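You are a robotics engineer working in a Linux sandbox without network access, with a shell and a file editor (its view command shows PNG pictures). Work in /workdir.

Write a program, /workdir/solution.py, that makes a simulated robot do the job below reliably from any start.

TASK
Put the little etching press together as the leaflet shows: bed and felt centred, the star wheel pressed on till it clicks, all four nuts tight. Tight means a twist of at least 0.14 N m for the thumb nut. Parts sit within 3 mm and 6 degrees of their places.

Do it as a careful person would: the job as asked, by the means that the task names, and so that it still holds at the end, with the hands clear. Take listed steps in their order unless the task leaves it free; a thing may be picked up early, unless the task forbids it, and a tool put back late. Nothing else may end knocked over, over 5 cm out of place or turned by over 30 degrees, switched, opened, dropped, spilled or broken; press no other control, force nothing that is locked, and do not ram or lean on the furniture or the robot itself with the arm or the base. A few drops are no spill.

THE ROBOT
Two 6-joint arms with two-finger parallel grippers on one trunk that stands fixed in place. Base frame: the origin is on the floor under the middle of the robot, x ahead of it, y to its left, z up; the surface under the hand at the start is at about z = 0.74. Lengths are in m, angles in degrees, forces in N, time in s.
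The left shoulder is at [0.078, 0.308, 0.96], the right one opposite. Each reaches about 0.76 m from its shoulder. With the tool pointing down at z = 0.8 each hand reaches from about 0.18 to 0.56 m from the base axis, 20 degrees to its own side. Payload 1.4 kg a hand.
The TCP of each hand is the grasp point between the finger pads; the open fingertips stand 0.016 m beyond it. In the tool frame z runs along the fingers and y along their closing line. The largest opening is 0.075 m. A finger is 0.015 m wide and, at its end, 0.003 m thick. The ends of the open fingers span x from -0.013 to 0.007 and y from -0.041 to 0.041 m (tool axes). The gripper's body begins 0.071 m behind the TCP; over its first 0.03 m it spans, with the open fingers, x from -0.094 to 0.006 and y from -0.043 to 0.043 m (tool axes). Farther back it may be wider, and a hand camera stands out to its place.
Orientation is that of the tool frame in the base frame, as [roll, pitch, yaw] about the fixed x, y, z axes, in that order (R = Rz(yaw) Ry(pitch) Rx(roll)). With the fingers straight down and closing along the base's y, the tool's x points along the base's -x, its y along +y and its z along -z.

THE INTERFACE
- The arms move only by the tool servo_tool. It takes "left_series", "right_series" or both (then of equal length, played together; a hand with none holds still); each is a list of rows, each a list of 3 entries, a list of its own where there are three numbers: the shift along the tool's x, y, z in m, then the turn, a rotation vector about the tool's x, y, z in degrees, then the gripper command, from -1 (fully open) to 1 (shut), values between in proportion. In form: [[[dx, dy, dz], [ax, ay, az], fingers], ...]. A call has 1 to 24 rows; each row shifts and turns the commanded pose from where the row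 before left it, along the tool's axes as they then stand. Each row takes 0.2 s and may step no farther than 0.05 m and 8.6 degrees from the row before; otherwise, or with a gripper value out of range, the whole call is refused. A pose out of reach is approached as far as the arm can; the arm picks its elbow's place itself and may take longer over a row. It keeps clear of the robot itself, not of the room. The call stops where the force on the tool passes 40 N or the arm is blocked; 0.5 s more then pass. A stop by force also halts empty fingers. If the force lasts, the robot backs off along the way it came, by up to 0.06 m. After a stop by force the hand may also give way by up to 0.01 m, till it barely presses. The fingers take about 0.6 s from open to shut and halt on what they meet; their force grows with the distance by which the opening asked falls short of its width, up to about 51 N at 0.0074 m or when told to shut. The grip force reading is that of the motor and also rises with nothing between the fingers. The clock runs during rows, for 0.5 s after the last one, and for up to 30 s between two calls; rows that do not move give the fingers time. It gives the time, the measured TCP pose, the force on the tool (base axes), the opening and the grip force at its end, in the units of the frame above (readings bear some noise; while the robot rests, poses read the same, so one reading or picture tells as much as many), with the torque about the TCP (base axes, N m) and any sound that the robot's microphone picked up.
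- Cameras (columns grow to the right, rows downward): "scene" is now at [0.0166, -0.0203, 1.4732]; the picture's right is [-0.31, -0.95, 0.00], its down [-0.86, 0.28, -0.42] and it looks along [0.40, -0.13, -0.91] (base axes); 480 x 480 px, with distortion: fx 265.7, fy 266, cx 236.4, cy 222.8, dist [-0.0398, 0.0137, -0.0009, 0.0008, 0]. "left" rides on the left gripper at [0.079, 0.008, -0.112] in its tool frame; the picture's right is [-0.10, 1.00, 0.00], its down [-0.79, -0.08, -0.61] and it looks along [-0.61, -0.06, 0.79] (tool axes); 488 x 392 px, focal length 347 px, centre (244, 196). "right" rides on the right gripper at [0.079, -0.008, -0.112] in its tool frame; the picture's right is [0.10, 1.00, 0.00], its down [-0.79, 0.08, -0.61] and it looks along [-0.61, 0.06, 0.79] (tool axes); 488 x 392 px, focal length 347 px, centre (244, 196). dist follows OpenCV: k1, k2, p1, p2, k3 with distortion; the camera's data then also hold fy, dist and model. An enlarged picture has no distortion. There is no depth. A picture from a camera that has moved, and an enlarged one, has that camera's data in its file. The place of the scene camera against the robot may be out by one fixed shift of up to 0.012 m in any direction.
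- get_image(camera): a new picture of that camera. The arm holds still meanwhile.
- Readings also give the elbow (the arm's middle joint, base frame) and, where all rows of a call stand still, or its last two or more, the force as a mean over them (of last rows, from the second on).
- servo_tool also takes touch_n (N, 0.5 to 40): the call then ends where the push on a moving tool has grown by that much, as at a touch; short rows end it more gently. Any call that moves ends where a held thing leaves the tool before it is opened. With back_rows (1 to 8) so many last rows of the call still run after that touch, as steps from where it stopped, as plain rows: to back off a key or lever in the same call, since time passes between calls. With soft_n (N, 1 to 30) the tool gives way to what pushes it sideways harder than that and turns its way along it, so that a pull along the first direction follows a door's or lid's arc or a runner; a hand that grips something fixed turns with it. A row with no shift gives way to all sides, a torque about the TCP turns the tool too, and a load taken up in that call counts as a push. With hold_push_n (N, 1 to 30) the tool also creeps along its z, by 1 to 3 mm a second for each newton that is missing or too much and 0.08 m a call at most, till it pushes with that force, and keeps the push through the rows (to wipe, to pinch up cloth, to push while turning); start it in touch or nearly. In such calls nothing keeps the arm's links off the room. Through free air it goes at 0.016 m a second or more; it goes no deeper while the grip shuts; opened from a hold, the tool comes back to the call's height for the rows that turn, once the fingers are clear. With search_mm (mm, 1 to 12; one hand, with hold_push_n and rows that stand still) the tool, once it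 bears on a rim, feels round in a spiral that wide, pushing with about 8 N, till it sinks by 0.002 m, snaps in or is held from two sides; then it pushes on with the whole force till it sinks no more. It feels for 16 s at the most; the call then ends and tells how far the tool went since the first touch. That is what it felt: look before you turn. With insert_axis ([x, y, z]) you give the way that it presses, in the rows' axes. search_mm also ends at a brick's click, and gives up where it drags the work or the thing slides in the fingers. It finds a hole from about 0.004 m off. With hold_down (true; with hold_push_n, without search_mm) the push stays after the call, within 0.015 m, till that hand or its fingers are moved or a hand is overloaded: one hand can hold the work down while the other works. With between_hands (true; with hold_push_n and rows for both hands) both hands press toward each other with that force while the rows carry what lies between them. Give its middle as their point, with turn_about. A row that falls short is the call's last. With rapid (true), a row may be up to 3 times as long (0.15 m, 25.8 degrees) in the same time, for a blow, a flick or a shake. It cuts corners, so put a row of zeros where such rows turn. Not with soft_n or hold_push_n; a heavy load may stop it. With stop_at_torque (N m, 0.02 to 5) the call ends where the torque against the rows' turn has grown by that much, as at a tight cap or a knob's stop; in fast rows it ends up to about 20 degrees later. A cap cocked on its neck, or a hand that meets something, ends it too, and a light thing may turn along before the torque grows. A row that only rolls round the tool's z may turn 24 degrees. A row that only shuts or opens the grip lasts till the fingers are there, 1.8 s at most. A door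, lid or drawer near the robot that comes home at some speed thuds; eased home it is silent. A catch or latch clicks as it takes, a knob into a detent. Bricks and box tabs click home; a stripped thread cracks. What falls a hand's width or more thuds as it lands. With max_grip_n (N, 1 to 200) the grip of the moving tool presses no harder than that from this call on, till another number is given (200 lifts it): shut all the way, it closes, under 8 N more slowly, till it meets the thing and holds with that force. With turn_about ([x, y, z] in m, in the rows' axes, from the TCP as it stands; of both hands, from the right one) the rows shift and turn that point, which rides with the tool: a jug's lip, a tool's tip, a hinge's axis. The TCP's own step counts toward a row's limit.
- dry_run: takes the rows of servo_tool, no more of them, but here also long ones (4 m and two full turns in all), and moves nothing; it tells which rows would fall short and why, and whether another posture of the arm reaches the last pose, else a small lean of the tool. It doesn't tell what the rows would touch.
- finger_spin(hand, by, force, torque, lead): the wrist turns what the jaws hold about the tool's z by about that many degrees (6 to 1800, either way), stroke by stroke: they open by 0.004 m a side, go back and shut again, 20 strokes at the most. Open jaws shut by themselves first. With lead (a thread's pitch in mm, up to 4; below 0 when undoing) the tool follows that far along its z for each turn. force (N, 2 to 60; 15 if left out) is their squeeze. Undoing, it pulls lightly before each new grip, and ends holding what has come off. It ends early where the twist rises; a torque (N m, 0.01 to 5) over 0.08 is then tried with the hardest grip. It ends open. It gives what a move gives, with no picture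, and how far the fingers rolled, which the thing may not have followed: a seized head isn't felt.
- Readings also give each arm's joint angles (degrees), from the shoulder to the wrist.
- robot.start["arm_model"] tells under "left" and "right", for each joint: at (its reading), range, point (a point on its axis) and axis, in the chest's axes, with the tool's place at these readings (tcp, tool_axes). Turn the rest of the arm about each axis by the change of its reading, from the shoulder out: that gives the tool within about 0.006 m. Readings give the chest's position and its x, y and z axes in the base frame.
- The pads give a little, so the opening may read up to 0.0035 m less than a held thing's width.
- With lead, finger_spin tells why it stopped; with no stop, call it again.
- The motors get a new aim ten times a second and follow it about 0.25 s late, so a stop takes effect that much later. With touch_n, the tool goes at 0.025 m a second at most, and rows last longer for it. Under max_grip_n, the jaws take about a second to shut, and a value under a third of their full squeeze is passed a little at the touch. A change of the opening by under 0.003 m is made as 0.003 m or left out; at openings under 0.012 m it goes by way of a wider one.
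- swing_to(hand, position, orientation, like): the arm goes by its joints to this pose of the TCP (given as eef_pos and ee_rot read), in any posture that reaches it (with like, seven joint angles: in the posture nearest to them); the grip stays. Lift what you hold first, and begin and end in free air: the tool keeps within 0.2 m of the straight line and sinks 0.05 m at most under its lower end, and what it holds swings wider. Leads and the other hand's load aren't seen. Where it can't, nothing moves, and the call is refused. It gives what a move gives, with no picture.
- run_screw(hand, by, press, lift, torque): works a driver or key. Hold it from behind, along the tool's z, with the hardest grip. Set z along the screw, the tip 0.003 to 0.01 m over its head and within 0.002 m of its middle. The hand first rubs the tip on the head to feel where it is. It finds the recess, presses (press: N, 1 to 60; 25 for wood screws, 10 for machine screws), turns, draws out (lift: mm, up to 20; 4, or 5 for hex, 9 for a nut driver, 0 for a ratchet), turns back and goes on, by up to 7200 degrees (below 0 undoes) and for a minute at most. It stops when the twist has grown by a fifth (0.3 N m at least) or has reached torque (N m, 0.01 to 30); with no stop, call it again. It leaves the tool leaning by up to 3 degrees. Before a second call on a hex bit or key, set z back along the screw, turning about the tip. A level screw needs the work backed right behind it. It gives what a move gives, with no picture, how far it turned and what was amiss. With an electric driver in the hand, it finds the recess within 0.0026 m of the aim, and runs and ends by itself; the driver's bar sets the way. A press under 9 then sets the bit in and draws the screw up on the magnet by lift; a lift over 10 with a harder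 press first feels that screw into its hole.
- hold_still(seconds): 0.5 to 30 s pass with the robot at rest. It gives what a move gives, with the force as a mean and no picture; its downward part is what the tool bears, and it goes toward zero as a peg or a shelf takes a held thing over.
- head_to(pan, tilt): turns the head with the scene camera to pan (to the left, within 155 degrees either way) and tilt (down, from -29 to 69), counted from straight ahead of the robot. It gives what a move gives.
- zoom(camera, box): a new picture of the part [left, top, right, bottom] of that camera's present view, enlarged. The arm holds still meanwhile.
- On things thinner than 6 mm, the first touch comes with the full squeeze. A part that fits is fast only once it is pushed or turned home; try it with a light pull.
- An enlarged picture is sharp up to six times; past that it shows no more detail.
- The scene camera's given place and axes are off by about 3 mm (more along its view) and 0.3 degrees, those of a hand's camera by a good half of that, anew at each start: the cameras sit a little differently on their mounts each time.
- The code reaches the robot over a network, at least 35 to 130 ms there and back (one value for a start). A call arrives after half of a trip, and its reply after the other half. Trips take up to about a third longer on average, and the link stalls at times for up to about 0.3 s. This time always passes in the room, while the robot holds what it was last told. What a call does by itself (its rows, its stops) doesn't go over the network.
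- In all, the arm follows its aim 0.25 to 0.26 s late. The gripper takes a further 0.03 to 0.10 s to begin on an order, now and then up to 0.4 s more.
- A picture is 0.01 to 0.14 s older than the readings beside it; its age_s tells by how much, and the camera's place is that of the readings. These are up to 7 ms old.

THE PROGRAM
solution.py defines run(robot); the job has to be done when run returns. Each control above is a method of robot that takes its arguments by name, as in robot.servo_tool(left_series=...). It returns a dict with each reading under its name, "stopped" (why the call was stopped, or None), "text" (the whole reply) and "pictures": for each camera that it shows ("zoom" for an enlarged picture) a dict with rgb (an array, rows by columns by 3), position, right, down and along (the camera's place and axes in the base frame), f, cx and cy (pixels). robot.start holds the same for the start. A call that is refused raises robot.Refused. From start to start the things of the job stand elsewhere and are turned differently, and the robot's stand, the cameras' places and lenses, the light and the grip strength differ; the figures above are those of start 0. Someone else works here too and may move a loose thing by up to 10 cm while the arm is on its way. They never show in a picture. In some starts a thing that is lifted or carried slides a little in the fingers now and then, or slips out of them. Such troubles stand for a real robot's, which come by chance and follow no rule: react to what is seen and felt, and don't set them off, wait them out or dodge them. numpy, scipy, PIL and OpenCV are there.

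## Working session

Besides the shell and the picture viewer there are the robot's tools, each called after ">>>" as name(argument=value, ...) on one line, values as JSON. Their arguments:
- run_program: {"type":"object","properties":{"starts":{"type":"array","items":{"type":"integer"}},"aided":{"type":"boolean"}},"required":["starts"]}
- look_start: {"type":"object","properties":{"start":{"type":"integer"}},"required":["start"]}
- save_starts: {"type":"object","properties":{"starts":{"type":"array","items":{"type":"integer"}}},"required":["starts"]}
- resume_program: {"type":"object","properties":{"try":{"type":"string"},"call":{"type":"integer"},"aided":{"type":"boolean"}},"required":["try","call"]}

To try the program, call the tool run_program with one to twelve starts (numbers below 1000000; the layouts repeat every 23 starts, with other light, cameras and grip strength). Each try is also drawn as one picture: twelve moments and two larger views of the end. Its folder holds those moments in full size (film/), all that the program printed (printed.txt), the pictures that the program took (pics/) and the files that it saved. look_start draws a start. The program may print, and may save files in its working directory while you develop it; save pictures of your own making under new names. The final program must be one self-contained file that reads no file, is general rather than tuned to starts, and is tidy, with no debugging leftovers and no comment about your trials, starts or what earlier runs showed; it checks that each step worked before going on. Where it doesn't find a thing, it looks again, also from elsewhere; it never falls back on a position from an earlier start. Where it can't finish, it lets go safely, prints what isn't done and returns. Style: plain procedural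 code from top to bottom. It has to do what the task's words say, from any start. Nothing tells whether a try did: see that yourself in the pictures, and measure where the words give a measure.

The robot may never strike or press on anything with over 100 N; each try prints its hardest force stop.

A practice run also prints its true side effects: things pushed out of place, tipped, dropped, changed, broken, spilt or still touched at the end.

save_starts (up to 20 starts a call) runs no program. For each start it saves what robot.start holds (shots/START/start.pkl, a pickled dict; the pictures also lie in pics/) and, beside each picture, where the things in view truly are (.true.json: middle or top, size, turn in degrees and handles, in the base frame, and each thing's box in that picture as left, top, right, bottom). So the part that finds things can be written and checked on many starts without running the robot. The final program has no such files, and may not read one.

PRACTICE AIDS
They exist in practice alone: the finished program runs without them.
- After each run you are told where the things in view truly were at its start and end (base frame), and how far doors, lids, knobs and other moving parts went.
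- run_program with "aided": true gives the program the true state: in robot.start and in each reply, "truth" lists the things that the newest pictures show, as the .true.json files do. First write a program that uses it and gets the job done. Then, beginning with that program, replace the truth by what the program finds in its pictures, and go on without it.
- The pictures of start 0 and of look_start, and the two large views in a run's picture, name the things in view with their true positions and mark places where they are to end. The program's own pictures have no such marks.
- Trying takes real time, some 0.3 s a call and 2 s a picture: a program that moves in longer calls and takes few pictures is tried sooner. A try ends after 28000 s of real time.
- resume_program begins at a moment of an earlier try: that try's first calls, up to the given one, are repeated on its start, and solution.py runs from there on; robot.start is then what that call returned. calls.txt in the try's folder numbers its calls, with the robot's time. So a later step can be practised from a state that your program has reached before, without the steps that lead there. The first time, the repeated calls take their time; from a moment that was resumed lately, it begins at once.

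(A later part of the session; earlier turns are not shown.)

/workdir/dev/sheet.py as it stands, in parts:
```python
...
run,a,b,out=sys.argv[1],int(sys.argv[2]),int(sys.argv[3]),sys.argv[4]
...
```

>>> run_program(starts=[90,95,84,108,111,89])

```text
start 90: the program ran to its end; ended at 2906 s after 1506 calls; force stops 0; side effects: none; picture: runs/051_start90/film.png
truly, at the start (base frame, m): press base middle [0.501, -0.048, 0.817], turned -99.0 degrees; side cheek middle [0.605, 0.27, 0.805], turned -90.0 degrees; pressure block middle [0.431, 0.32, 0.763], turned 53.0 degrees; bridge bar middle [0.502, 0.316, 0.757], turned -121.0 degrees; guide roller middle [0.45, 0.18, 0.756], turned -90.0 degrees; side cheek middle [0.605, 0.16, 0.805], turned -90.0 degrees; pressure block middle [0.422, 0.216, 0.763], turned -166.0 degrees; bridge bar middle [0.525, 0.16, 0.762], turned -90.0 degrees; guide roller middle [0.45, 0.128, 0.756], turned -90.0 degrees; long drive roller middle [0.419, -0.236, 0.764], turned -90.0 degrees; black top roller middle [0.43, -0.298, 0.764], turned -90.0 degrees; press bed middle [0.602, -0.315, 0.762], turned -90.0 degrees; press felt middle [0.52, -0.345, 0.759], turned -90.0 degrees; star wheel middle [0.41, -0.385, 0.765], turned -45.0 degrees; thumb nut middle [0.371, 0.14, 0.756], turned -89.0 degrees; thumb nut middle [0.387, 0.321, 0.756], turned 154.0 degrees
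truly, at the end (base frame, m): press base middle [0.396, 0.021, 0.817], turned 0.0 degrees; side cheek middle [0.397, 0.06, 0.812], turned -180.0 degrees; pressure block middle [0.397, 0.059, 0.862], turned 0.0 degrees; bridge bar middle [0.396, -0.018, 0.881], turned -180.0 degrees; guide roller middle [0.319, 0.021, 0.806], turned -180.0 degrees; side cheek middle [0.397, -0.017, 0.812], turned -180.0 degrees; pressure block middle [0.397, -0.018, 0.862], turned -180.0 degrees; bridge bar middle [0.396, 0.059, 0.881], turned 0.0 degrees; guide roller middle [0.474, 0.021, 0.806], turned -180.0 degrees; long drive roller middle [0.397, 0.011, 0.798], turned 1.0 degrees; black top roller middle [0.398, 0.02, 0.842], turned 0.0 degrees; press bed middle [0.398, 0.022, 0.818], turned 179.0 degrees; press felt middle [0.396, 0.02, 0.825], turned 180.0 degrees; star wheel middle [0.398, -0.052, 0.798], turned -179.0 degrees; thumb nut middle [0.369, -0.017, 0.895], turned -161.0 degrees; thumb nut middle [0.368, 0.059, 0.895], turned -164.0 degrees
The press is put together; the nuts took twists of 0.26, 0.24, 0.34, 0.32 N m.

start 95: the program ran to its end; ended at 2981 s after 1573 calls; force stops 0; side effects: none; picture: runs/051_start95/film.png
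truly, at the start (base frame, m): press base middle [0.511, 0.103, 0.817], turned -76.0 degrees; side cheek middle [0.655, 0.42, 0.805], turned -90.0 degrees; pressure block middle [0.507, 0.426, 0.763], turned -23.0 degrees; bridge bar middle [0.575, 0.42, 0.762], turned -90.0 degrees; guide roller middle [0.5, 0.33, 0.756], turned -90.0 degrees; side cheek middle [0.655, 0.31, 0.805], turned -90.0 degrees; pressure block middle [0.36, 0.406, 0.751], turned -105.0 degrees; bridge bar middle [0.575, 0.31, 0.762], turned -90.0 degrees; guide roller middle [0.5, 0.278, 0.756], turned -90.0 degrees; long drive roller middle [0.464, -0.073, 0.764], turned -92.0 degrees; black top roller middle [0.474, -0.135, 0.764], turned -92.0 degrees; press bed middle [0.646, -0.157, 0.762], turned -92.0 degrees; press felt middle [0.563, -0.185, 0.759], turned -92.0 degrees; star wheel middle [0.452, -0.222, 0.765], turned -47.0 degrees; thumb nut middle [0.484, 0.494, 0.751], turned 176.0 degrees; thumb nut middle [0.38, 0.492, 0.752], turned -126.0 degrees
truly, at the end (base frame, m): press base middle [0.443, 0.103, 0.817], turned -121.0 degrees; side cheek middle [0.41, 0.123, 0.812], turned -121.0 degrees; pressure block middle [0.476, 0.084, 0.862], turned 59.0 degrees; bridge bar middle [0.409, 0.122, 0.881], turned -120.0 degrees; guide roller middle [0.403, 0.035, 0.806], turned -121.0 degrees; side cheek middle [0.476, 0.084, 0.812], turned -121.0 degrees; pressure block middle [0.41, 0.123, 0.862], turned -121.0 degrees; bridge bar middle [0.475, 0.083, 0.881], turned -121.0 degrees; guide roller middle [0.483, 0.169, 0.806], turned -121.0 degrees; long drive roller middle [0.434, 0.109, 0.798], turned -120.0 degrees; black top roller middle [0.442, 0.104, 0.842], turned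 -121.0 degrees; press bed middle [0.443, 0.103, 0.818], turned -120.0 degrees; press felt middle [0.442, 0.103, 0.825], turned 60.0 degrees; star wheel middle [0.38, 0.141, 0.798], turned 60.0 degrees; thumb nut middle [0.49, 0.108, 0.895], turned 69.0 degrees; thumb nut middle [0.424, 0.147, 0.895], turned 75.0 degrees
Trouble: the fingers do not get to the bed
Trouble: the nut slipped out of the left hand
The press is put together; the nuts took twists of 0.27, 0.33, 0.35, 0.22 N m.

start 84: the program ran to its end; ended at 2917 s after 1662 calls; force stops 0; side effects: none; picture: runs/051_start84/film.png
truly, at the start (base frame, m): press base middle [0.577, 0.012, 0.817], turned -169.0 degrees; side cheek middle [0.655, 0.37, 0.805], turned -90.0 degrees; pressure block middle [0.544, 0.411, 0.763], turned -125.0 degrees; bridge bar middle [0.528, 0.352, 0.754], turned 12.0 degrees; guide roller middle [0.5, 0.28, 0.756], turned -90.0 degrees; side cheek middle [0.655, 0.26, 0.805], turned -90.0 degrees; pressure block middle [0.453, 0.348, 0.763], turned 179.0 degrees; bridge bar middle [0.575, 0.26, 0.762], turned -90.0 degrees; guide roller middle [0.5, 0.228, 0.756], turned -90.0 degrees; long drive roller middle [0.468, -0.136, 0.764], turned -90.0 degrees; black top roller middle [0.48, -0.198, 0.764], turned -90.0 degrees; press bed middle [0.652, -0.215, 0.762], turned -90.0 degrees; press felt middle [0.57, -0.245, 0.759], turned -90.0 degrees; star wheel middle [0.411, -0.319, 0.765], turned 48.0 degrees; thumb nut middle [0.415, 0.431, 0.756], turned 36.0 degrees; thumb nut middle [0.418, 0.344, 0.756], turned -90.0 degrees
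truly, at the end (base frame, m): press base middle [0.459, 0.064, 0.817], turned -74.0 degrees; side cheek middle [0.423, 0.053, 0.812], turned -75.0 degrees; pressure block middle [0.495, 0.075, 0.862], turned 107.0 degrees; bridge bar middle [0.495, 0.075, 0.881], turned -74.0 degrees; guide roller middle [0.437, 0.138, 0.806], turned -74.0 degrees; side cheek middle [0.496, 0.075, 0.812], turned -73.0 degrees; pressure block middle [0.422, 0.054, 0.862], turned 105.0 degrees; bridge bar middle [0.422, 0.054, 0.881], turned -73.0 degrees; guide roller middle [0.482, -0.011, 0.806], turned 106.0 degrees; long drive roller middle [0.449, 0.061, 0.798], turned -73.0 degrees; black top roller middle [0.459, 0.064, 0.843], turned -73.0 degrees; press bed middle [0.46, 0.064, 0.818], turned -74.0 degrees; press felt middle [0.459, 0.063, 0.825], turned 106.0 degrees; star wheel middle [0.389, 0.044, 0.798], turned 107.0 degrees; thumb nut middle [0.488, 0.101, 0.895], turned -74.0 degrees; thumb nut middle [0.43, 0.027, 0.895], turned -163.0 degrees
The press is put together; the nuts took twists of 0.34, 0.34, 0.38, 0.40 N m.

start 108: the program ran to its end; ended at 3455 s after 1849 calls; force stops 0; side effects: none; picture: runs/051_start108/film.png
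truly, at the start (base frame, m): press base middle [0.548, 0.049, 0.817], turned 7.0 degrees; side cheek middle [0.705, 0.32, 0.805], turned -90.0 degrees; pressure block middle [0.564, 0.341, 0.763], turned -100.0 degrees; bridge bar middle [0.606, 0.331, 0.758], turned -85.0 degrees; guide roller middle [0.55, 0.23, 0.756], turned -90.0 degrees; side cheek middle [0.705, 0.21, 0.805], turned -90.0 degrees; pressure block middle [0.513, 0.28, 0.763], turned -79.0 degrees; bridge bar middle [0.625, 0.21, 0.762], turned -90.0 degrees; guide roller middle [0.55, 0.178, 0.756], turned -90.0 degrees; long drive roller middle [0.522, -0.181, 0.764], turned -91.0 degrees; black top roller middle [0.532, -0.243, 0.764], turned -91.0 degrees; press bed middle [0.704, -0.264, 0.762], turned -91.0 degrees; press felt middle [0.621, -0.292, 0.759], turned -91.0 degrees; star wheel middle [0.495, -0.342, 0.765], turned -101.0 degrees; thumb nut middle [0.426, 0.339, 0.752], turned -84.0 degrees; thumb nut middle [0.468, 0.294, 0.756], turned -90.0 degrees
truly, at the end (base frame, m): press base middle [0.502, 0.032, 0.817], turned 32.0 degrees; side cheek middle [0.483, 0.064, 0.812], turned -148.0 degrees; pressure block middle [0.524, 0.0, 0.862], turned -148.0 degrees; bridge bar middle [0.524, 0.0, 0.881], turned 32.0 degrees; guide roller middle [0.437, -0.01, 0.806], turned -148.0 degrees; side cheek middle [0.524, -0.001, 0.812], turned -148.0 degrees; pressure block middle [0.483, 0.064, 0.862], turned 32.0 degrees; bridge bar middle [0.483, 0.064, 0.881], turned 32.0 degrees; guide roller middle [0.569, 0.073, 0.806], turned -148.0 degrees; long drive roller middle [0.509, 0.023, 0.798], turned 32.0 degrees; black top roller middle [0.504, 0.032, 0.842], turned -148.0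 degrees; press bed middle [0.505, 0.033, 0.818], turned -148.0 degrees; press felt middle [0.504, 0.03, 0.825], turned -148.0 degrees; star wheel middle [0.542, -0.03, 0.798], turned -148.0 degrees; thumb nut middle [0.499, -0.015, 0.895], turned -73.0 degrees; thumb nut middle [0.459, 0.049, 0.895], turned 2.0 degrees
Trouble: the drive slipped out of the right hand
Trouble: the bed slipped out of the right hand
Trouble: no free way for the right arm
Trouble: the nut slipped out of the left hand
The press is put together; the nuts took twists of 0.38, 0.31, 0.43, 0.36 N m.

start 111: the program ran to its end; ended at 2798 s after 1496 calls; force stops 0; side effects: none; picture: runs/051_start111/film.png
truly, at the start (base frame, m): press base middle [0.513, 0.097, 0.817], turned -103.0 degrees; side cheek middle [0.655, 0.42, 0.805], turned -90.0 degrees; pressure block middle [0.524, 0.472, 0.763], turned 38.0 degrees; bridge bar middle [0.575, 0.42, 0.762], turned -90.0 degrees; guide roller middle [0.5, 0.33, 0.756], turned -90.0 degrees; side cheek middle [0.655, 0.31, 0.805], turned -90.0 degrees; pressure block middle [0.47, 0.411, 0.763], turned 118.0 degrees; bridge bar middle [0.575, 0.31, 0.762], turned -90.0 degrees; guide roller middle [0.5, 0.278, 0.756], turned -90.0 degrees; long drive roller middle [0.451, -0.076, 0.764], turned -89.0 degrees; black top roller middle [0.463, -0.137, 0.764], turned -89.0 degrees; press bed middle [0.636, -0.153, 0.762], turned -89.0 degrees; press felt middle [0.554, -0.184, 0.759], turned -89.0 degrees; star wheel middle [0.434, -0.242, 0.765], turned 26.0 degrees; thumb nut middle [0.446, 0.467, 0.756], turned -85.0 degrees; thumb nut middle [0.395, 0.393, 0.756], turned -120.0 degrees
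truly, at the end (base frame, m): press base middle [0.458, 0.144, 0.817], turned -166.0 degrees; side cheek middle [0.449, 0.182, 0.812], turned -166.0 degrees; pressure block middle [0.449, 0.182, 0.862], turned -166.0 degrees; bridge bar middle [0.449, 0.181, 0.881], turned 14.0 degrees; guide roller middle [0.534, 0.162, 0.806], turned -166.0 degrees; side cheek middle [0.468, 0.107, 0.812], turned -166.0 degrees; pressure block middle [0.468, 0.107, 0.862], turned -166.0 degrees; bridge bar middle [0.468, 0.107, 0.881], turned -166.0 degrees; guide roller middle [0.382, 0.126, 0.806], turned -166.0 degrees; long drive roller middle [0.456, 0.154, 0.798], turned -166.0 degrees; black top roller middle [0.458, 0.143, 0.842], turned 14.0 degrees; press bed middle [0.459, 0.146, 0.818], turned -167.0 degrees; press felt middle [0.455, 0.143, 0.825], turned -166.0 degrees; star wheel middle [0.441, 0.215, 0.798], turned -166.0 degrees; thumb nut middle [0.475, 0.188, 0.895], turned -123.0 degrees; thumb nut middle [0.421, 0.174, 0.895], turned -166.0 degrees
Trouble: the block slipped out of the left hand
Trouble: the nut slipped out of the left hand
Trouble: the nut slipped out of the left hand
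Trouble: the fingers do not get to the bed
The press is put together; the nuts took twists of 0.32, 0.31, 0.23, 0.22 N m.

start 89: the program ran to its end; ended at 3398 s after 1818 calls; force stops 0; side effects: none; picture: runs/051_start89/film.png
truly, at the start (base frame, m): press base middle [0.531, -0.057, 0.817], turned -128.0 degrees; side cheek middle [0.655, 0.27, 0.805], turned -90.0 degrees; pressure block middle [0.495, 0.3, 0.763], turned -90.0 degrees; bridge bar middle [0.566, 0.294, 0.761], turned -78.0 degrees; guide roller middle [0.5, 0.18, 0.756], turned -90.0 degrees; side cheek middle [0.655, 0.16, 0.805], turned -90.0 degrees; pressure block middle [0.404, 0.207, 0.763], turned 60.0 degrees; bridge bar middle [0.575, 0.16, 0.762], turned -90.0 degrees; guide roller middle [0.5, 0.128, 0.756], turned -90.0 degrees; long drive roller middle [0.468, -0.236, 0.764], turned -90.0 degrees; black top roller middle [0.48, -0.298, 0.764], turned -90.0 degrees; press bed middle [0.652, -0.315, 0.762], turned -90.0 degrees; press felt middle [0.57, -0.345, 0.759], turned -90.0 degrees; star wheel middle [0.46, -0.385, 0.765], turned -45.0 degrees; thumb nut middle [0.377, 0.254, 0.752], turned -91.0 degrees; thumb nut middle [0.457, 0.238, 0.756], turned -83.0 degrees
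truly, at the end (base frame, m): press base middle [0.448, -0.041, 0.817], turned -105.0 degrees; side cheek middle [0.485, -0.05, 0.812], turned -105.0 degrees; pressure block middle [0.486, -0.05, 0.862], turned 75.0 degrees; bridge bar middle [0.484, -0.049, 0.881], turned -105.0 degrees; guide roller middle [0.468, 0.034, 0.806], turned -105.0 degrees; side cheek middle [0.411, -0.03, 0.812], turned -105.0 degrees; pressure block middle [0.411, -0.03, 0.863], turned -105.0 degrees; bridge bar middle [0.411, -0.03, 0.882], turned -105.0 degrees; guide roller middle [0.429, -0.117, 0.806], turned -105.0 degrees; long drive roller middle [0.438, -0.038, 0.798], turned -105.0 degrees; black top roller middle [0.448, -0.041, 0.843], turned -105.0 degrees; press bed middle [0.448, -0.041, 0.818], turned 76.0 degrees; press felt middle [0.446, -0.039, 0.825], turned -105.0 degrees; star wheel middle [0.378, -0.022, 0.798], turned 75.0 degrees; thumb nut middle [0.418, -0.004, 0.895], turned 117.0 degrees; thumb nut middle [0.492, -0.023, 0.895], turned 19.0 degrees
Trouble: the drive slipped out of the right hand
Trouble: the felt slipped out of the right hand
Trouble: the fingers do not get to the felt
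Trouble: the fingers do not get to the felt
Trouble: the nut slipped out of the left hand
The press is put together; the nuts took twists of 0.40, 0.26, 0.21, 0.32 N m.
```

```bash
cd /workdir; ls; ls runs | tail -8; cmp solution.py dev/solution_051_clean.py && echo same
```

```text
L.sh
S.sh
_e.py
build.py
dev
ed.py
lint.py
mon.sh
mont.py
pics
runs
shots
solution.py
src
src_033
src_037
src_038
src_040
src_041
src_044
src_046
src_047
src_048
src_050
src_051
start0
051_start90
051_start95
900_start10
900_start103
900_start116
900_start14
900_start16
900_start4
same
```

```bash
cd /workdir; cat src/88*; cat src/90*
```

```text
# ---------------------------------------------------------------- the bed and the felt in the middle

# How far short of an end a finger is set down before it pushes.
SPARE = 5.0


def layers():
    return [part for kind in LAYERS for part in parts_of(kind) if part.seated]


def off_centre():
    """How far the bed and the felt are from the middle of the press, in the base's axes."""
    return np.array([spot(inverse(where(world.base)) @ where(part)) * [1, 1, 0] for part in layers()])


def watch_bed():
    """Look where the bed, which rolls at a touch, and the felt on it are now."""
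    bed, felt = layers()
    loosen(bed, 1.3 * LAYER_PLAY)
    loosen(felt, 0.3 * LAYER_PLAY)
    for arm in world.arms:
        park(arm)
    measure(bed, SEATS['bed'][0], [world.scene])
    any(second_look(arm, bed, SEATS['bed'][0]) for arm in world.arms[::1 if spot(where(bed))[1] > 0 else -1])
    log('centre', off_centre().round(1).tolist())


def plan_push(part, move, x=0.0, raised_by=0.0):
    """The best way to push the bed or the felt with the back of a finger: at an end, or at x along a side.

    The move and the poses of the tool are given in the part's frame.
    """
    way, best = unit(move), Record(cost=np.inf)
    at = x * X - way * part.shape.high
    aside, inward, roll = np.array(list(itertools.product(range(-50, 51, 10), range(-20, 26, 5), SIGNS))).T
    depth = dict(bed=6.0, felt=2.6)[part.kind] - raised_by
    tips = np.c_[depth * np.tan((14 + inward).clip(0) * RAD), 0 * aside, 6 * np.abs(np.sin(aside * RAD)) - depth]
    rim = frame(at + part.shape.high * Z, -way, np.cross(way, Z), Z)
    turned = rim @ shift(tips) @ turn(Y, -inward) @ turn(X, aside) @ pointing(90 * roll)
    for arm, opening in itertools.product(world.arms, (24, 46)):
        tools = turned @ shift(-np.c_[1 + 0 * roll, roll * (opening / 2 + 3), 16 + 0 * roll])
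        costs = reach_cost(arm, where(part) @ tools, [25 * Z]) + (inward / dict(bed=15, felt=7)[part.kind]) ** 2
        costs[(inward < 0) & (part.kind == 'felt')] = np.inf
        costs += bump_cost(where(part) @ tools, opening).clip(max=15)
        some = cheapest(costs, 120)
        widths, things = np.full(len(some), opening + 2 * norm(move) + 6), obstacles(arm, layers())
        costs = costs[some] + room_cost(where(part) @ tools[some], widths, things, [20 * Z], 2)
        for i in cheapest(costs, 1):
            if costs[i] < best.cost:
                best = Record(cost=costs[i], part=part, at=at, move=move, arm=arm, tool=tools[some[i]], opening=opening)
    return best


def plan_side_push(part, off, raised_by):
    """The best way to push the bed or the felt back sideways by off; the end that is pushed goes a little farther."""
    along, way, pushes = (inverse(where(world.base)) @ where(part))[:3, 0], -np.sign(off) * Y, []
    for x in (54, -54, 62, -62):
        length = min(1.6 * abs(off), 1 + abs(off) - x * along @ way)
        pushes.append(plan_push(part, length * way, x, raised_by) if length > 1 else Record(cost=np.inf))
        pushes[-1].cost += abs(x) / 4 - 5 * length
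    return min(pushes, key=lambda push: push.cost)


def look_at_end(push, share):
    """Look at the end that is pushed, with this share of the usual play allowed; say whether it was seen."""
    moving = layers()[:1 + LAYERS.index(push.part.kind)]
    for layer in moving:
        loosen(layer, share * np.maximum(LAYER_PLAY, 3 * np.abs(push.effect)))
    ends = [apply(where(layer), layer.shape.corners[layer.shape.corners @ push.at > 0]) for layer in layers()]
    return push.part in look(push.arm.camera, [world.base] + moving, np.concatenate(ends), 20)


def reach_beside(push):
    """Set a finger down a little short of where it is to push; False if the hand is held up on its way."""
    part, arm = push.part, push.arm
    use(arm)
    set_fingers(arm, push.opening - 2 * SPARE, max_grip_n=15)
    travel(arm, hover_above(arm, where(part) @ push.tool, push.opening))
    look_at_end(push, 0.1)
    over = lifted(where(part) @ push.tool, 22)
    if not come_down(arm, over) and norm(spot(arm.tool) - spot(over)) > 9:
        return False
    run_up, over = plan_run_up(arm, where(part) @ push.tool, Z), lifted(where(part) @ push.tool, 10)
    arrive(arm, over, run_up)
    if norm(spot(arm.tool) - spot(over)) > 8.5:
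        return False
    look_at_end(push, 0.3)
    for height in (5, 0):
        arrive(arm, lifted(where(part) @ push.tool, height), run_up)
    stay(arm)
    look_at_end(push, 0.3)
    return True


def progress(push):
    """How far along its way the pushed point is, both on what the part lies on and on the base."""
    poses = np.array([push.part.T, inverse(where(world.base)) @ where(push.part)])
    return spot(poses, push.at) @ unit(push.move)


def carry_out(push):
    """Push the bed or the felt by opening the fingers beside it, a little wider each time, till it is far enough."""
    if push.cost == np.inf:
        raise Trouble('no way to push the bed or the felt to the middle')
    part, arm, way = push.part, push.arm, unit(push.move)
    # Pushed at one end of a side, the part swings about its other end.
    push.effect = np.r_[way, way[1] * Z / push.at[0] / RAD] / (1 + abs(way[1]))
    goal = progress(push) + norm(push.move)
    if not reach_beside(push):
        world.bumps += list(fingertips(where(part) @ push.tool, push.opening).reshape(2, 2, 3).mean(0))
        withdraw(arm)
        raise Trouble(f'the fingers do not get to the {part.kind}')
    left = min((goal - progress(push))[0], norm(push.move) + 2)
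    goal = progress(push) + left
    reach = between(arm.tool, where(part) @ push.tool)[:3] @ where(part)[:3, :3] @ way + left - 2.5
    most, expected = reach + 9, max(left - 2.5, 0)
    log('push', part.kind, push.at, push.move.round(1), f'left {left:.1f} reach {reach:.1f}', between(arm.tool, where(part) @ push.tool).round(1))
    while left > 0.6 and reach < most:
        for out in (reach - 1.75, reach, -SPARE):
            set_fingers(arm, push.opening + 2 * max(out, -SPARE))
        part.T = nudge(part.T, expected * push.effect)
        if not look_at_end(push, 0.5):
            break
        left = (goal - progress(push)).min()
        log('push reach', round(reach, 1), f'left {left:.1f}', (goal - progress(push)).round(1), between(arm.tool, where(part) @ push.tool).round(1), arm.force)
        reach += min(left, 2.0)
        expected = min(left, 2.0) / 2
    withdraw(arm)
    watch_bed()


def centre_felt(within):
    """Push the free felt along the bed till it is so near to its middle: higher if the bed goes too, lower if none does."""
    felt, raised_by = layers()[1], 0
    for _ in range(3):
        before = off_centre()
        if abs(spot(felt.T)[0]) > within:
            carry_out(plan_push(felt, -spot(felt.T)[0].clip(-8, 8) * X, 0, raised_by))
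            moved = np.abs(off_centre() - before)[:, 0]
            raised_by += 0.8 * (moved[0] > 1.2) - 0.8 * (moved.max() < 0.7)


def centre_each_sideways(within):
    """Push the bed and then the free felt sideways, unless they are so near to the middle of the press."""
    for (i, part), raised_by in itertools.product(enumerate(layers()), (0, -0.8, 0)):
        if abs(off_centre()[i, 1]) > within:
            carry_out(plan_side_push(part, off_centre()[i, 1], raised_by))


def centre_both_sideways(within):
    """Under the roller the bed and the felt cling together: push them sideways, unless rolling can bring them so near."""
    for raised_by in (0, -0.8):
        aside = off_centre()[:, 1]
        if abs(aside.mean()) > 0.7 and np.hypot(np.ptp(off_centre()[:, 0]) / 3, np.abs(aside).max()) > within:
            carry_out(plan_side_push(layers()[np.abs(aside).argmax()], aside.mean(), raised_by))


def centre_bed(within):
    """Unless the bed and the felt are so near to the middle of the press, push the bed along until they are."""
    moves = np.arange(-10, 10.1, 0.1)[:, None] * X
    for _ in range(3):
        worst = norm(off_centre() + moves[:, None]).max(1)
        if norm(off_centre()).max() > max(within, worst.min() + 0.5):
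            carry_out(plan_push(layers()[0], moves[worst.argmin()]))


# ---------------------------------------------------------------- the job

def free_hands():
    """Put down what the hands hold, and take them out of the way."""
    for arm in world.arms:
        if room_along(arm, true_joints(arm)[None])[0] < 12:
            withdraw(arm)
        if arm.load:
            stow(arm)
        park(arm)


def check_bed():
    """Look whether the bed, which is easily dragged out while the felt is being laid, is still in its place."""
    bed, seat = parts_of('bed')[0], SEATS['bed'][0]
    if bed.seated and open_seats('felt'):
        loosen(bed, LAYER_PLAY)
        bed.found = measure(bed, seat, [world.scene]) or any(second_look(arm, bed, seat) for arm in world.arms)
        if not bed.found:
            unseat(bed)


def attempt(step, *arguments, tries=6):
    """Run a step, and after each trouble free the hands and run it again; False if it never gets through."""
    for count in range(tries):
        try:
            if count:
                free_hands()
                check_bed()
            step(*arguments)
            return True
        except Exception as trouble:
            print('Trouble:', trouble)
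    return False


def set_down(arm):
    """Lower a load that finds no better place until it bears on something, and leave it there."""
    feel_toward(arm, lifted(arm.tool, TABLE - apply(where(arm.load), arm.load.shape.corners)[:, 2].min()), 4)
    let_go(arm, None)
    withdraw(arm)


def undone():
    """What is not done, in words."""
    left = [f'a {kind} is not in its place' for kind in SEATS if open_seats(kind)]
    left += ['the wheel has not clicked'] * (not world.clicked)
    left += [f'the {kind} is not in the middle' for kind, off in zip(LAYERS, off_centre()) if norm(off) > 3]
    return left + ['a nut is not tight' for nut in parts_of('nut') if not nut.tight]


def assemble():
    """Mount the parts in the leaflet's order; False if one does not get to its place."""
    for kind in SEATS:
        if not attempt(mount, kind):
            return False
        if kind == 'felt' and attempt(watch_bed, tries=2):
            attempt(centre_bed, 6, tries=2)
            attempt(centre_felt, 1.8, tries=2)
            attempt(centre_each_sideways, 1.6, tries=2)
            attempt(centre_felt, 2.8, tries=1)
    return True


def centre_both(along, aside):
    """Look at the bed and the felt under the roller, and push them till they are so near to the middle."""
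    if attempt(watch_bed, tries=2):
        for wider in (0, 0.4):
            attempt(centre_both_sideways, aside + wider, tries=2)
            attempt(centre_bed, along + 2 * wider, tries=2)


def fasten():
    """Bring the nuts down in stages, so that the bridges stay level, and tighten each of them twice over."""
    for level in (3.0, 1.7, 0.4, None, None):
        for number in range(len(RODS)):
            attempt(screw, number, level)
        if level and level > 1:
            centre_both(1.5, 2.1)
    centre_both(2.4, 2.7)


def run(robot):
    wake(robot)
    list_parts()
    if attempt(get_ready, tries=3):
        attempt(place_base, tries=4)
        if assemble():
            fasten()
    if not attempt(free_hands, tries=3):
        for arm in world.arms:
            if arm.load:
                attempt(set_down, arm, tries=1)
    if undone():
        print('Not done: ' + '; '.join(undone()))
    else:
        twists = ', '.join(f'{last_twist(nut):.2f}' for nut in parts_of('nut'))
        print(f'The press is put together; the nuts took twists of {twists} N m.')
```

```bash
cd /workdir; ls runs/051_start111 ; cat runs/051_start111/printed.txt; tail -40 runs/051_start111/calls.txt; ls runs/051_start111/pics | tail -20
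```

```text
calls.txt
film
film.png
pics
printed.txt
solution.py
Trouble: the block slipped out of the left hand
Trouble: the nut slipped out of the left hand
Trouble: the nut slipped out of the left hand
Trouble: the fingers do not get to the bed
The press is put together; the nuts took twists of 0.32, 0.31, 0.23, 0.22 N m.
1457 2736.9 s servo_tool
1458 2737.9 s servo_tool
1459 2738.9 s servo_tool
1460 2740.6 s servo_tool
1461 2742.9 s servo_tool
1462 2745.8 s servo_tool
1463 2745.9 s zoom
1464 2747.2 s servo_tool
1465 2747.3 s zoom
1466 2748.5 s servo_tool
1467 2749.5 s servo_tool
1468 2751.3 s servo_tool
1469 2752.3 s servo_tool
1470 2753.9 s servo_tool
1471 2755.2 s servo_tool
1472 2756.4 s servo_tool
1473 2757.5 s servo_tool
1474 2758.5 s servo_tool
1475 2760.2 s servo_tool
1476 2761.6 s servo_tool
1477 2764.7 s servo_tool
1478 2764.8 s zoom
1479 2766.1 s servo_tool
1480 2766.2 s zoom
1481 2767.3 s servo_tool
1482 2769.2 s servo_tool
1483 2770.2 s servo_tool
1484 2772.0 s servo_tool
1485 2773.3 s servo_tool
1486 2774.5 s servo_tool
1487 2775.7 s servo_tool
1488 2776.7 s servo_tool
1489 2777.7 s servo_tool
1490 2779.3 s servo_tool
1491 2784.9 s servo_tool
1492 2785.7 s servo_tool
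1493 2785.8 s zoom
1494 2791.8 s servo_tool
1495 2791.9 s zoom
1496 2797.4 s servo_tool
953_zoom.json
953_zoom.png
954_zoom.json
954_zoom.png
961_zoom.json
961_zoom.png
962_zoom.json
962_zoom.png
966_zoom.json
966_zoom.png
968_zoom.json
968_zoom.png
974_zoom.json
974_zoom.png
982_zoom.json
982_zoom.png
988_zoom.json
988_zoom.png
994_zoom.json
994_zoom.png
```

View /workdir/runs/051_start111/film.png

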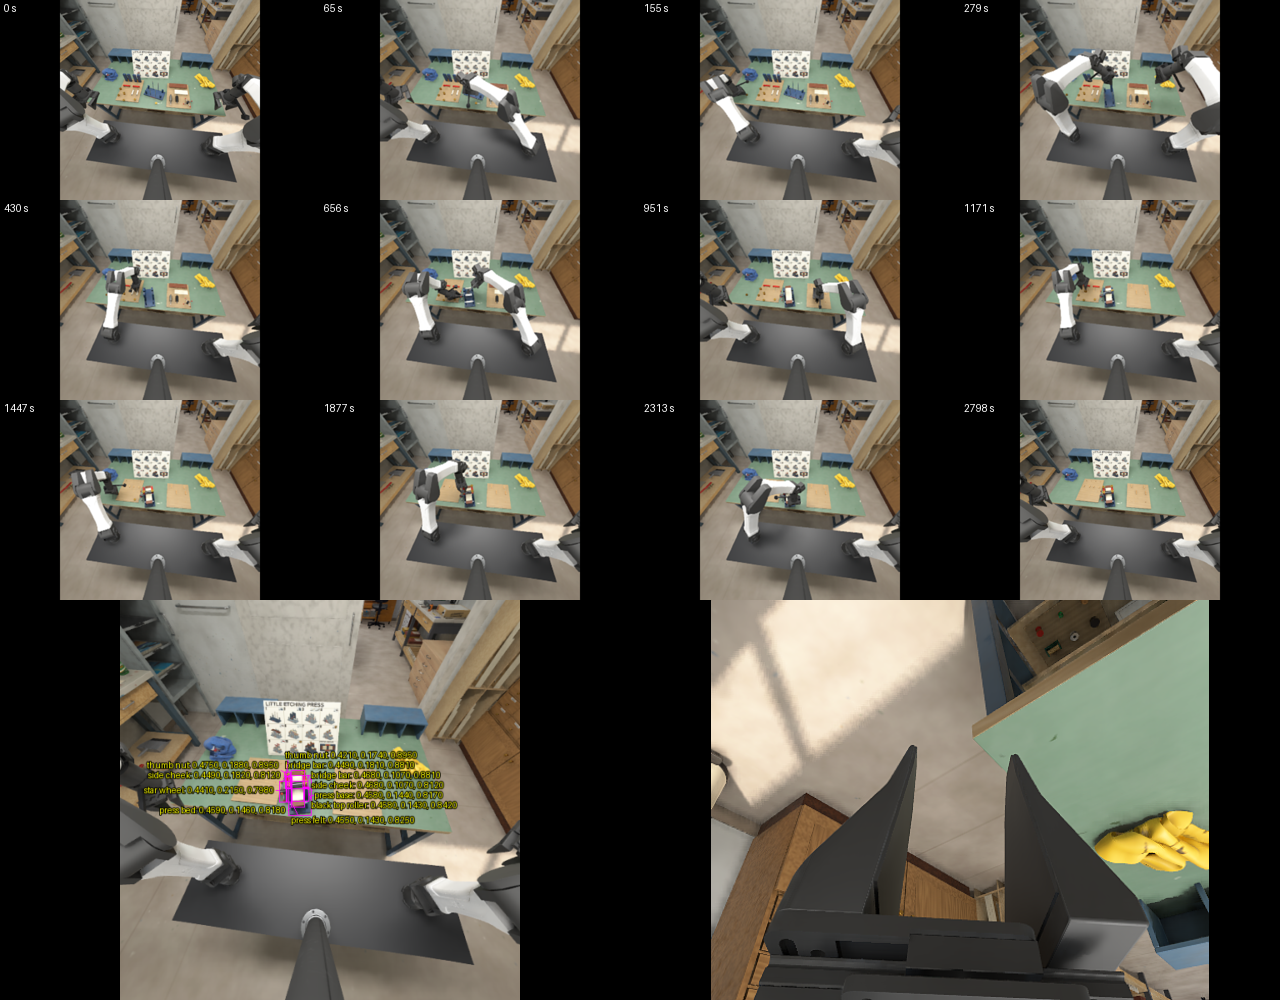

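```bash
cd /workdir; cat dev/sheet.py; python3 - <<'E'
import re
L=[l.split() for l in open('runs/051_start111/calls.txt')]
prev=None;out=[]
for l in L:
    if len(l)>3 and l[3] not in('servo_tool','zoom'):
        out.append(f'{l[0]}:{l[1]}:{l[3]}')
print(' '.join(out))
E
```

```text
import sys,glob,cv2,numpy as np
run,a,b,out=sys.argv[1],int(sys.argv[2]),int(sys.argv[3]),sys.argv[4]
cols=int(sys.argv[5]) if len(sys.argv)>5 else 6
w=int(sys.argv[6]) if len(sys.argv)>6 else 300
d=glob.glob(f'/workdir/runs/{run}*')[0]
zs=[int(l.split()[0]) for l in open(d+'/calls.txt') if l.split()[-1]=='zoom']
fs=sorted(glob.glob(d+'/pics/*_zoom.png'),key=lambda f:int(f.split('/')[-1].split('_')[0]))
assert len(zs)==len(fs)
ims=[]
for n,f in zip(zs,fs):
    if a<=n<=b:
        im=cv2.imread(f);k=w/max(im.shape[:2]);im=cv2.resize(im,None,fx=k,fy=k,interpolation=cv2.INTER_AREA)
        M=np.zeros((w,w,3),np.uint8);M[:im.shape[0],:im.shape[1]]=im[:w,:w]
        cv2.putText(M,str(n),(4,18),0,.6,(0,255,255),2);ims.append(M)
while len(ims)%cols: ims.append(0*ims[0])
cv2.imwrite(out,np.vstack([np.hstack(ims[i:i+cols]) for i in range(0,len(ims),cols)]))
```

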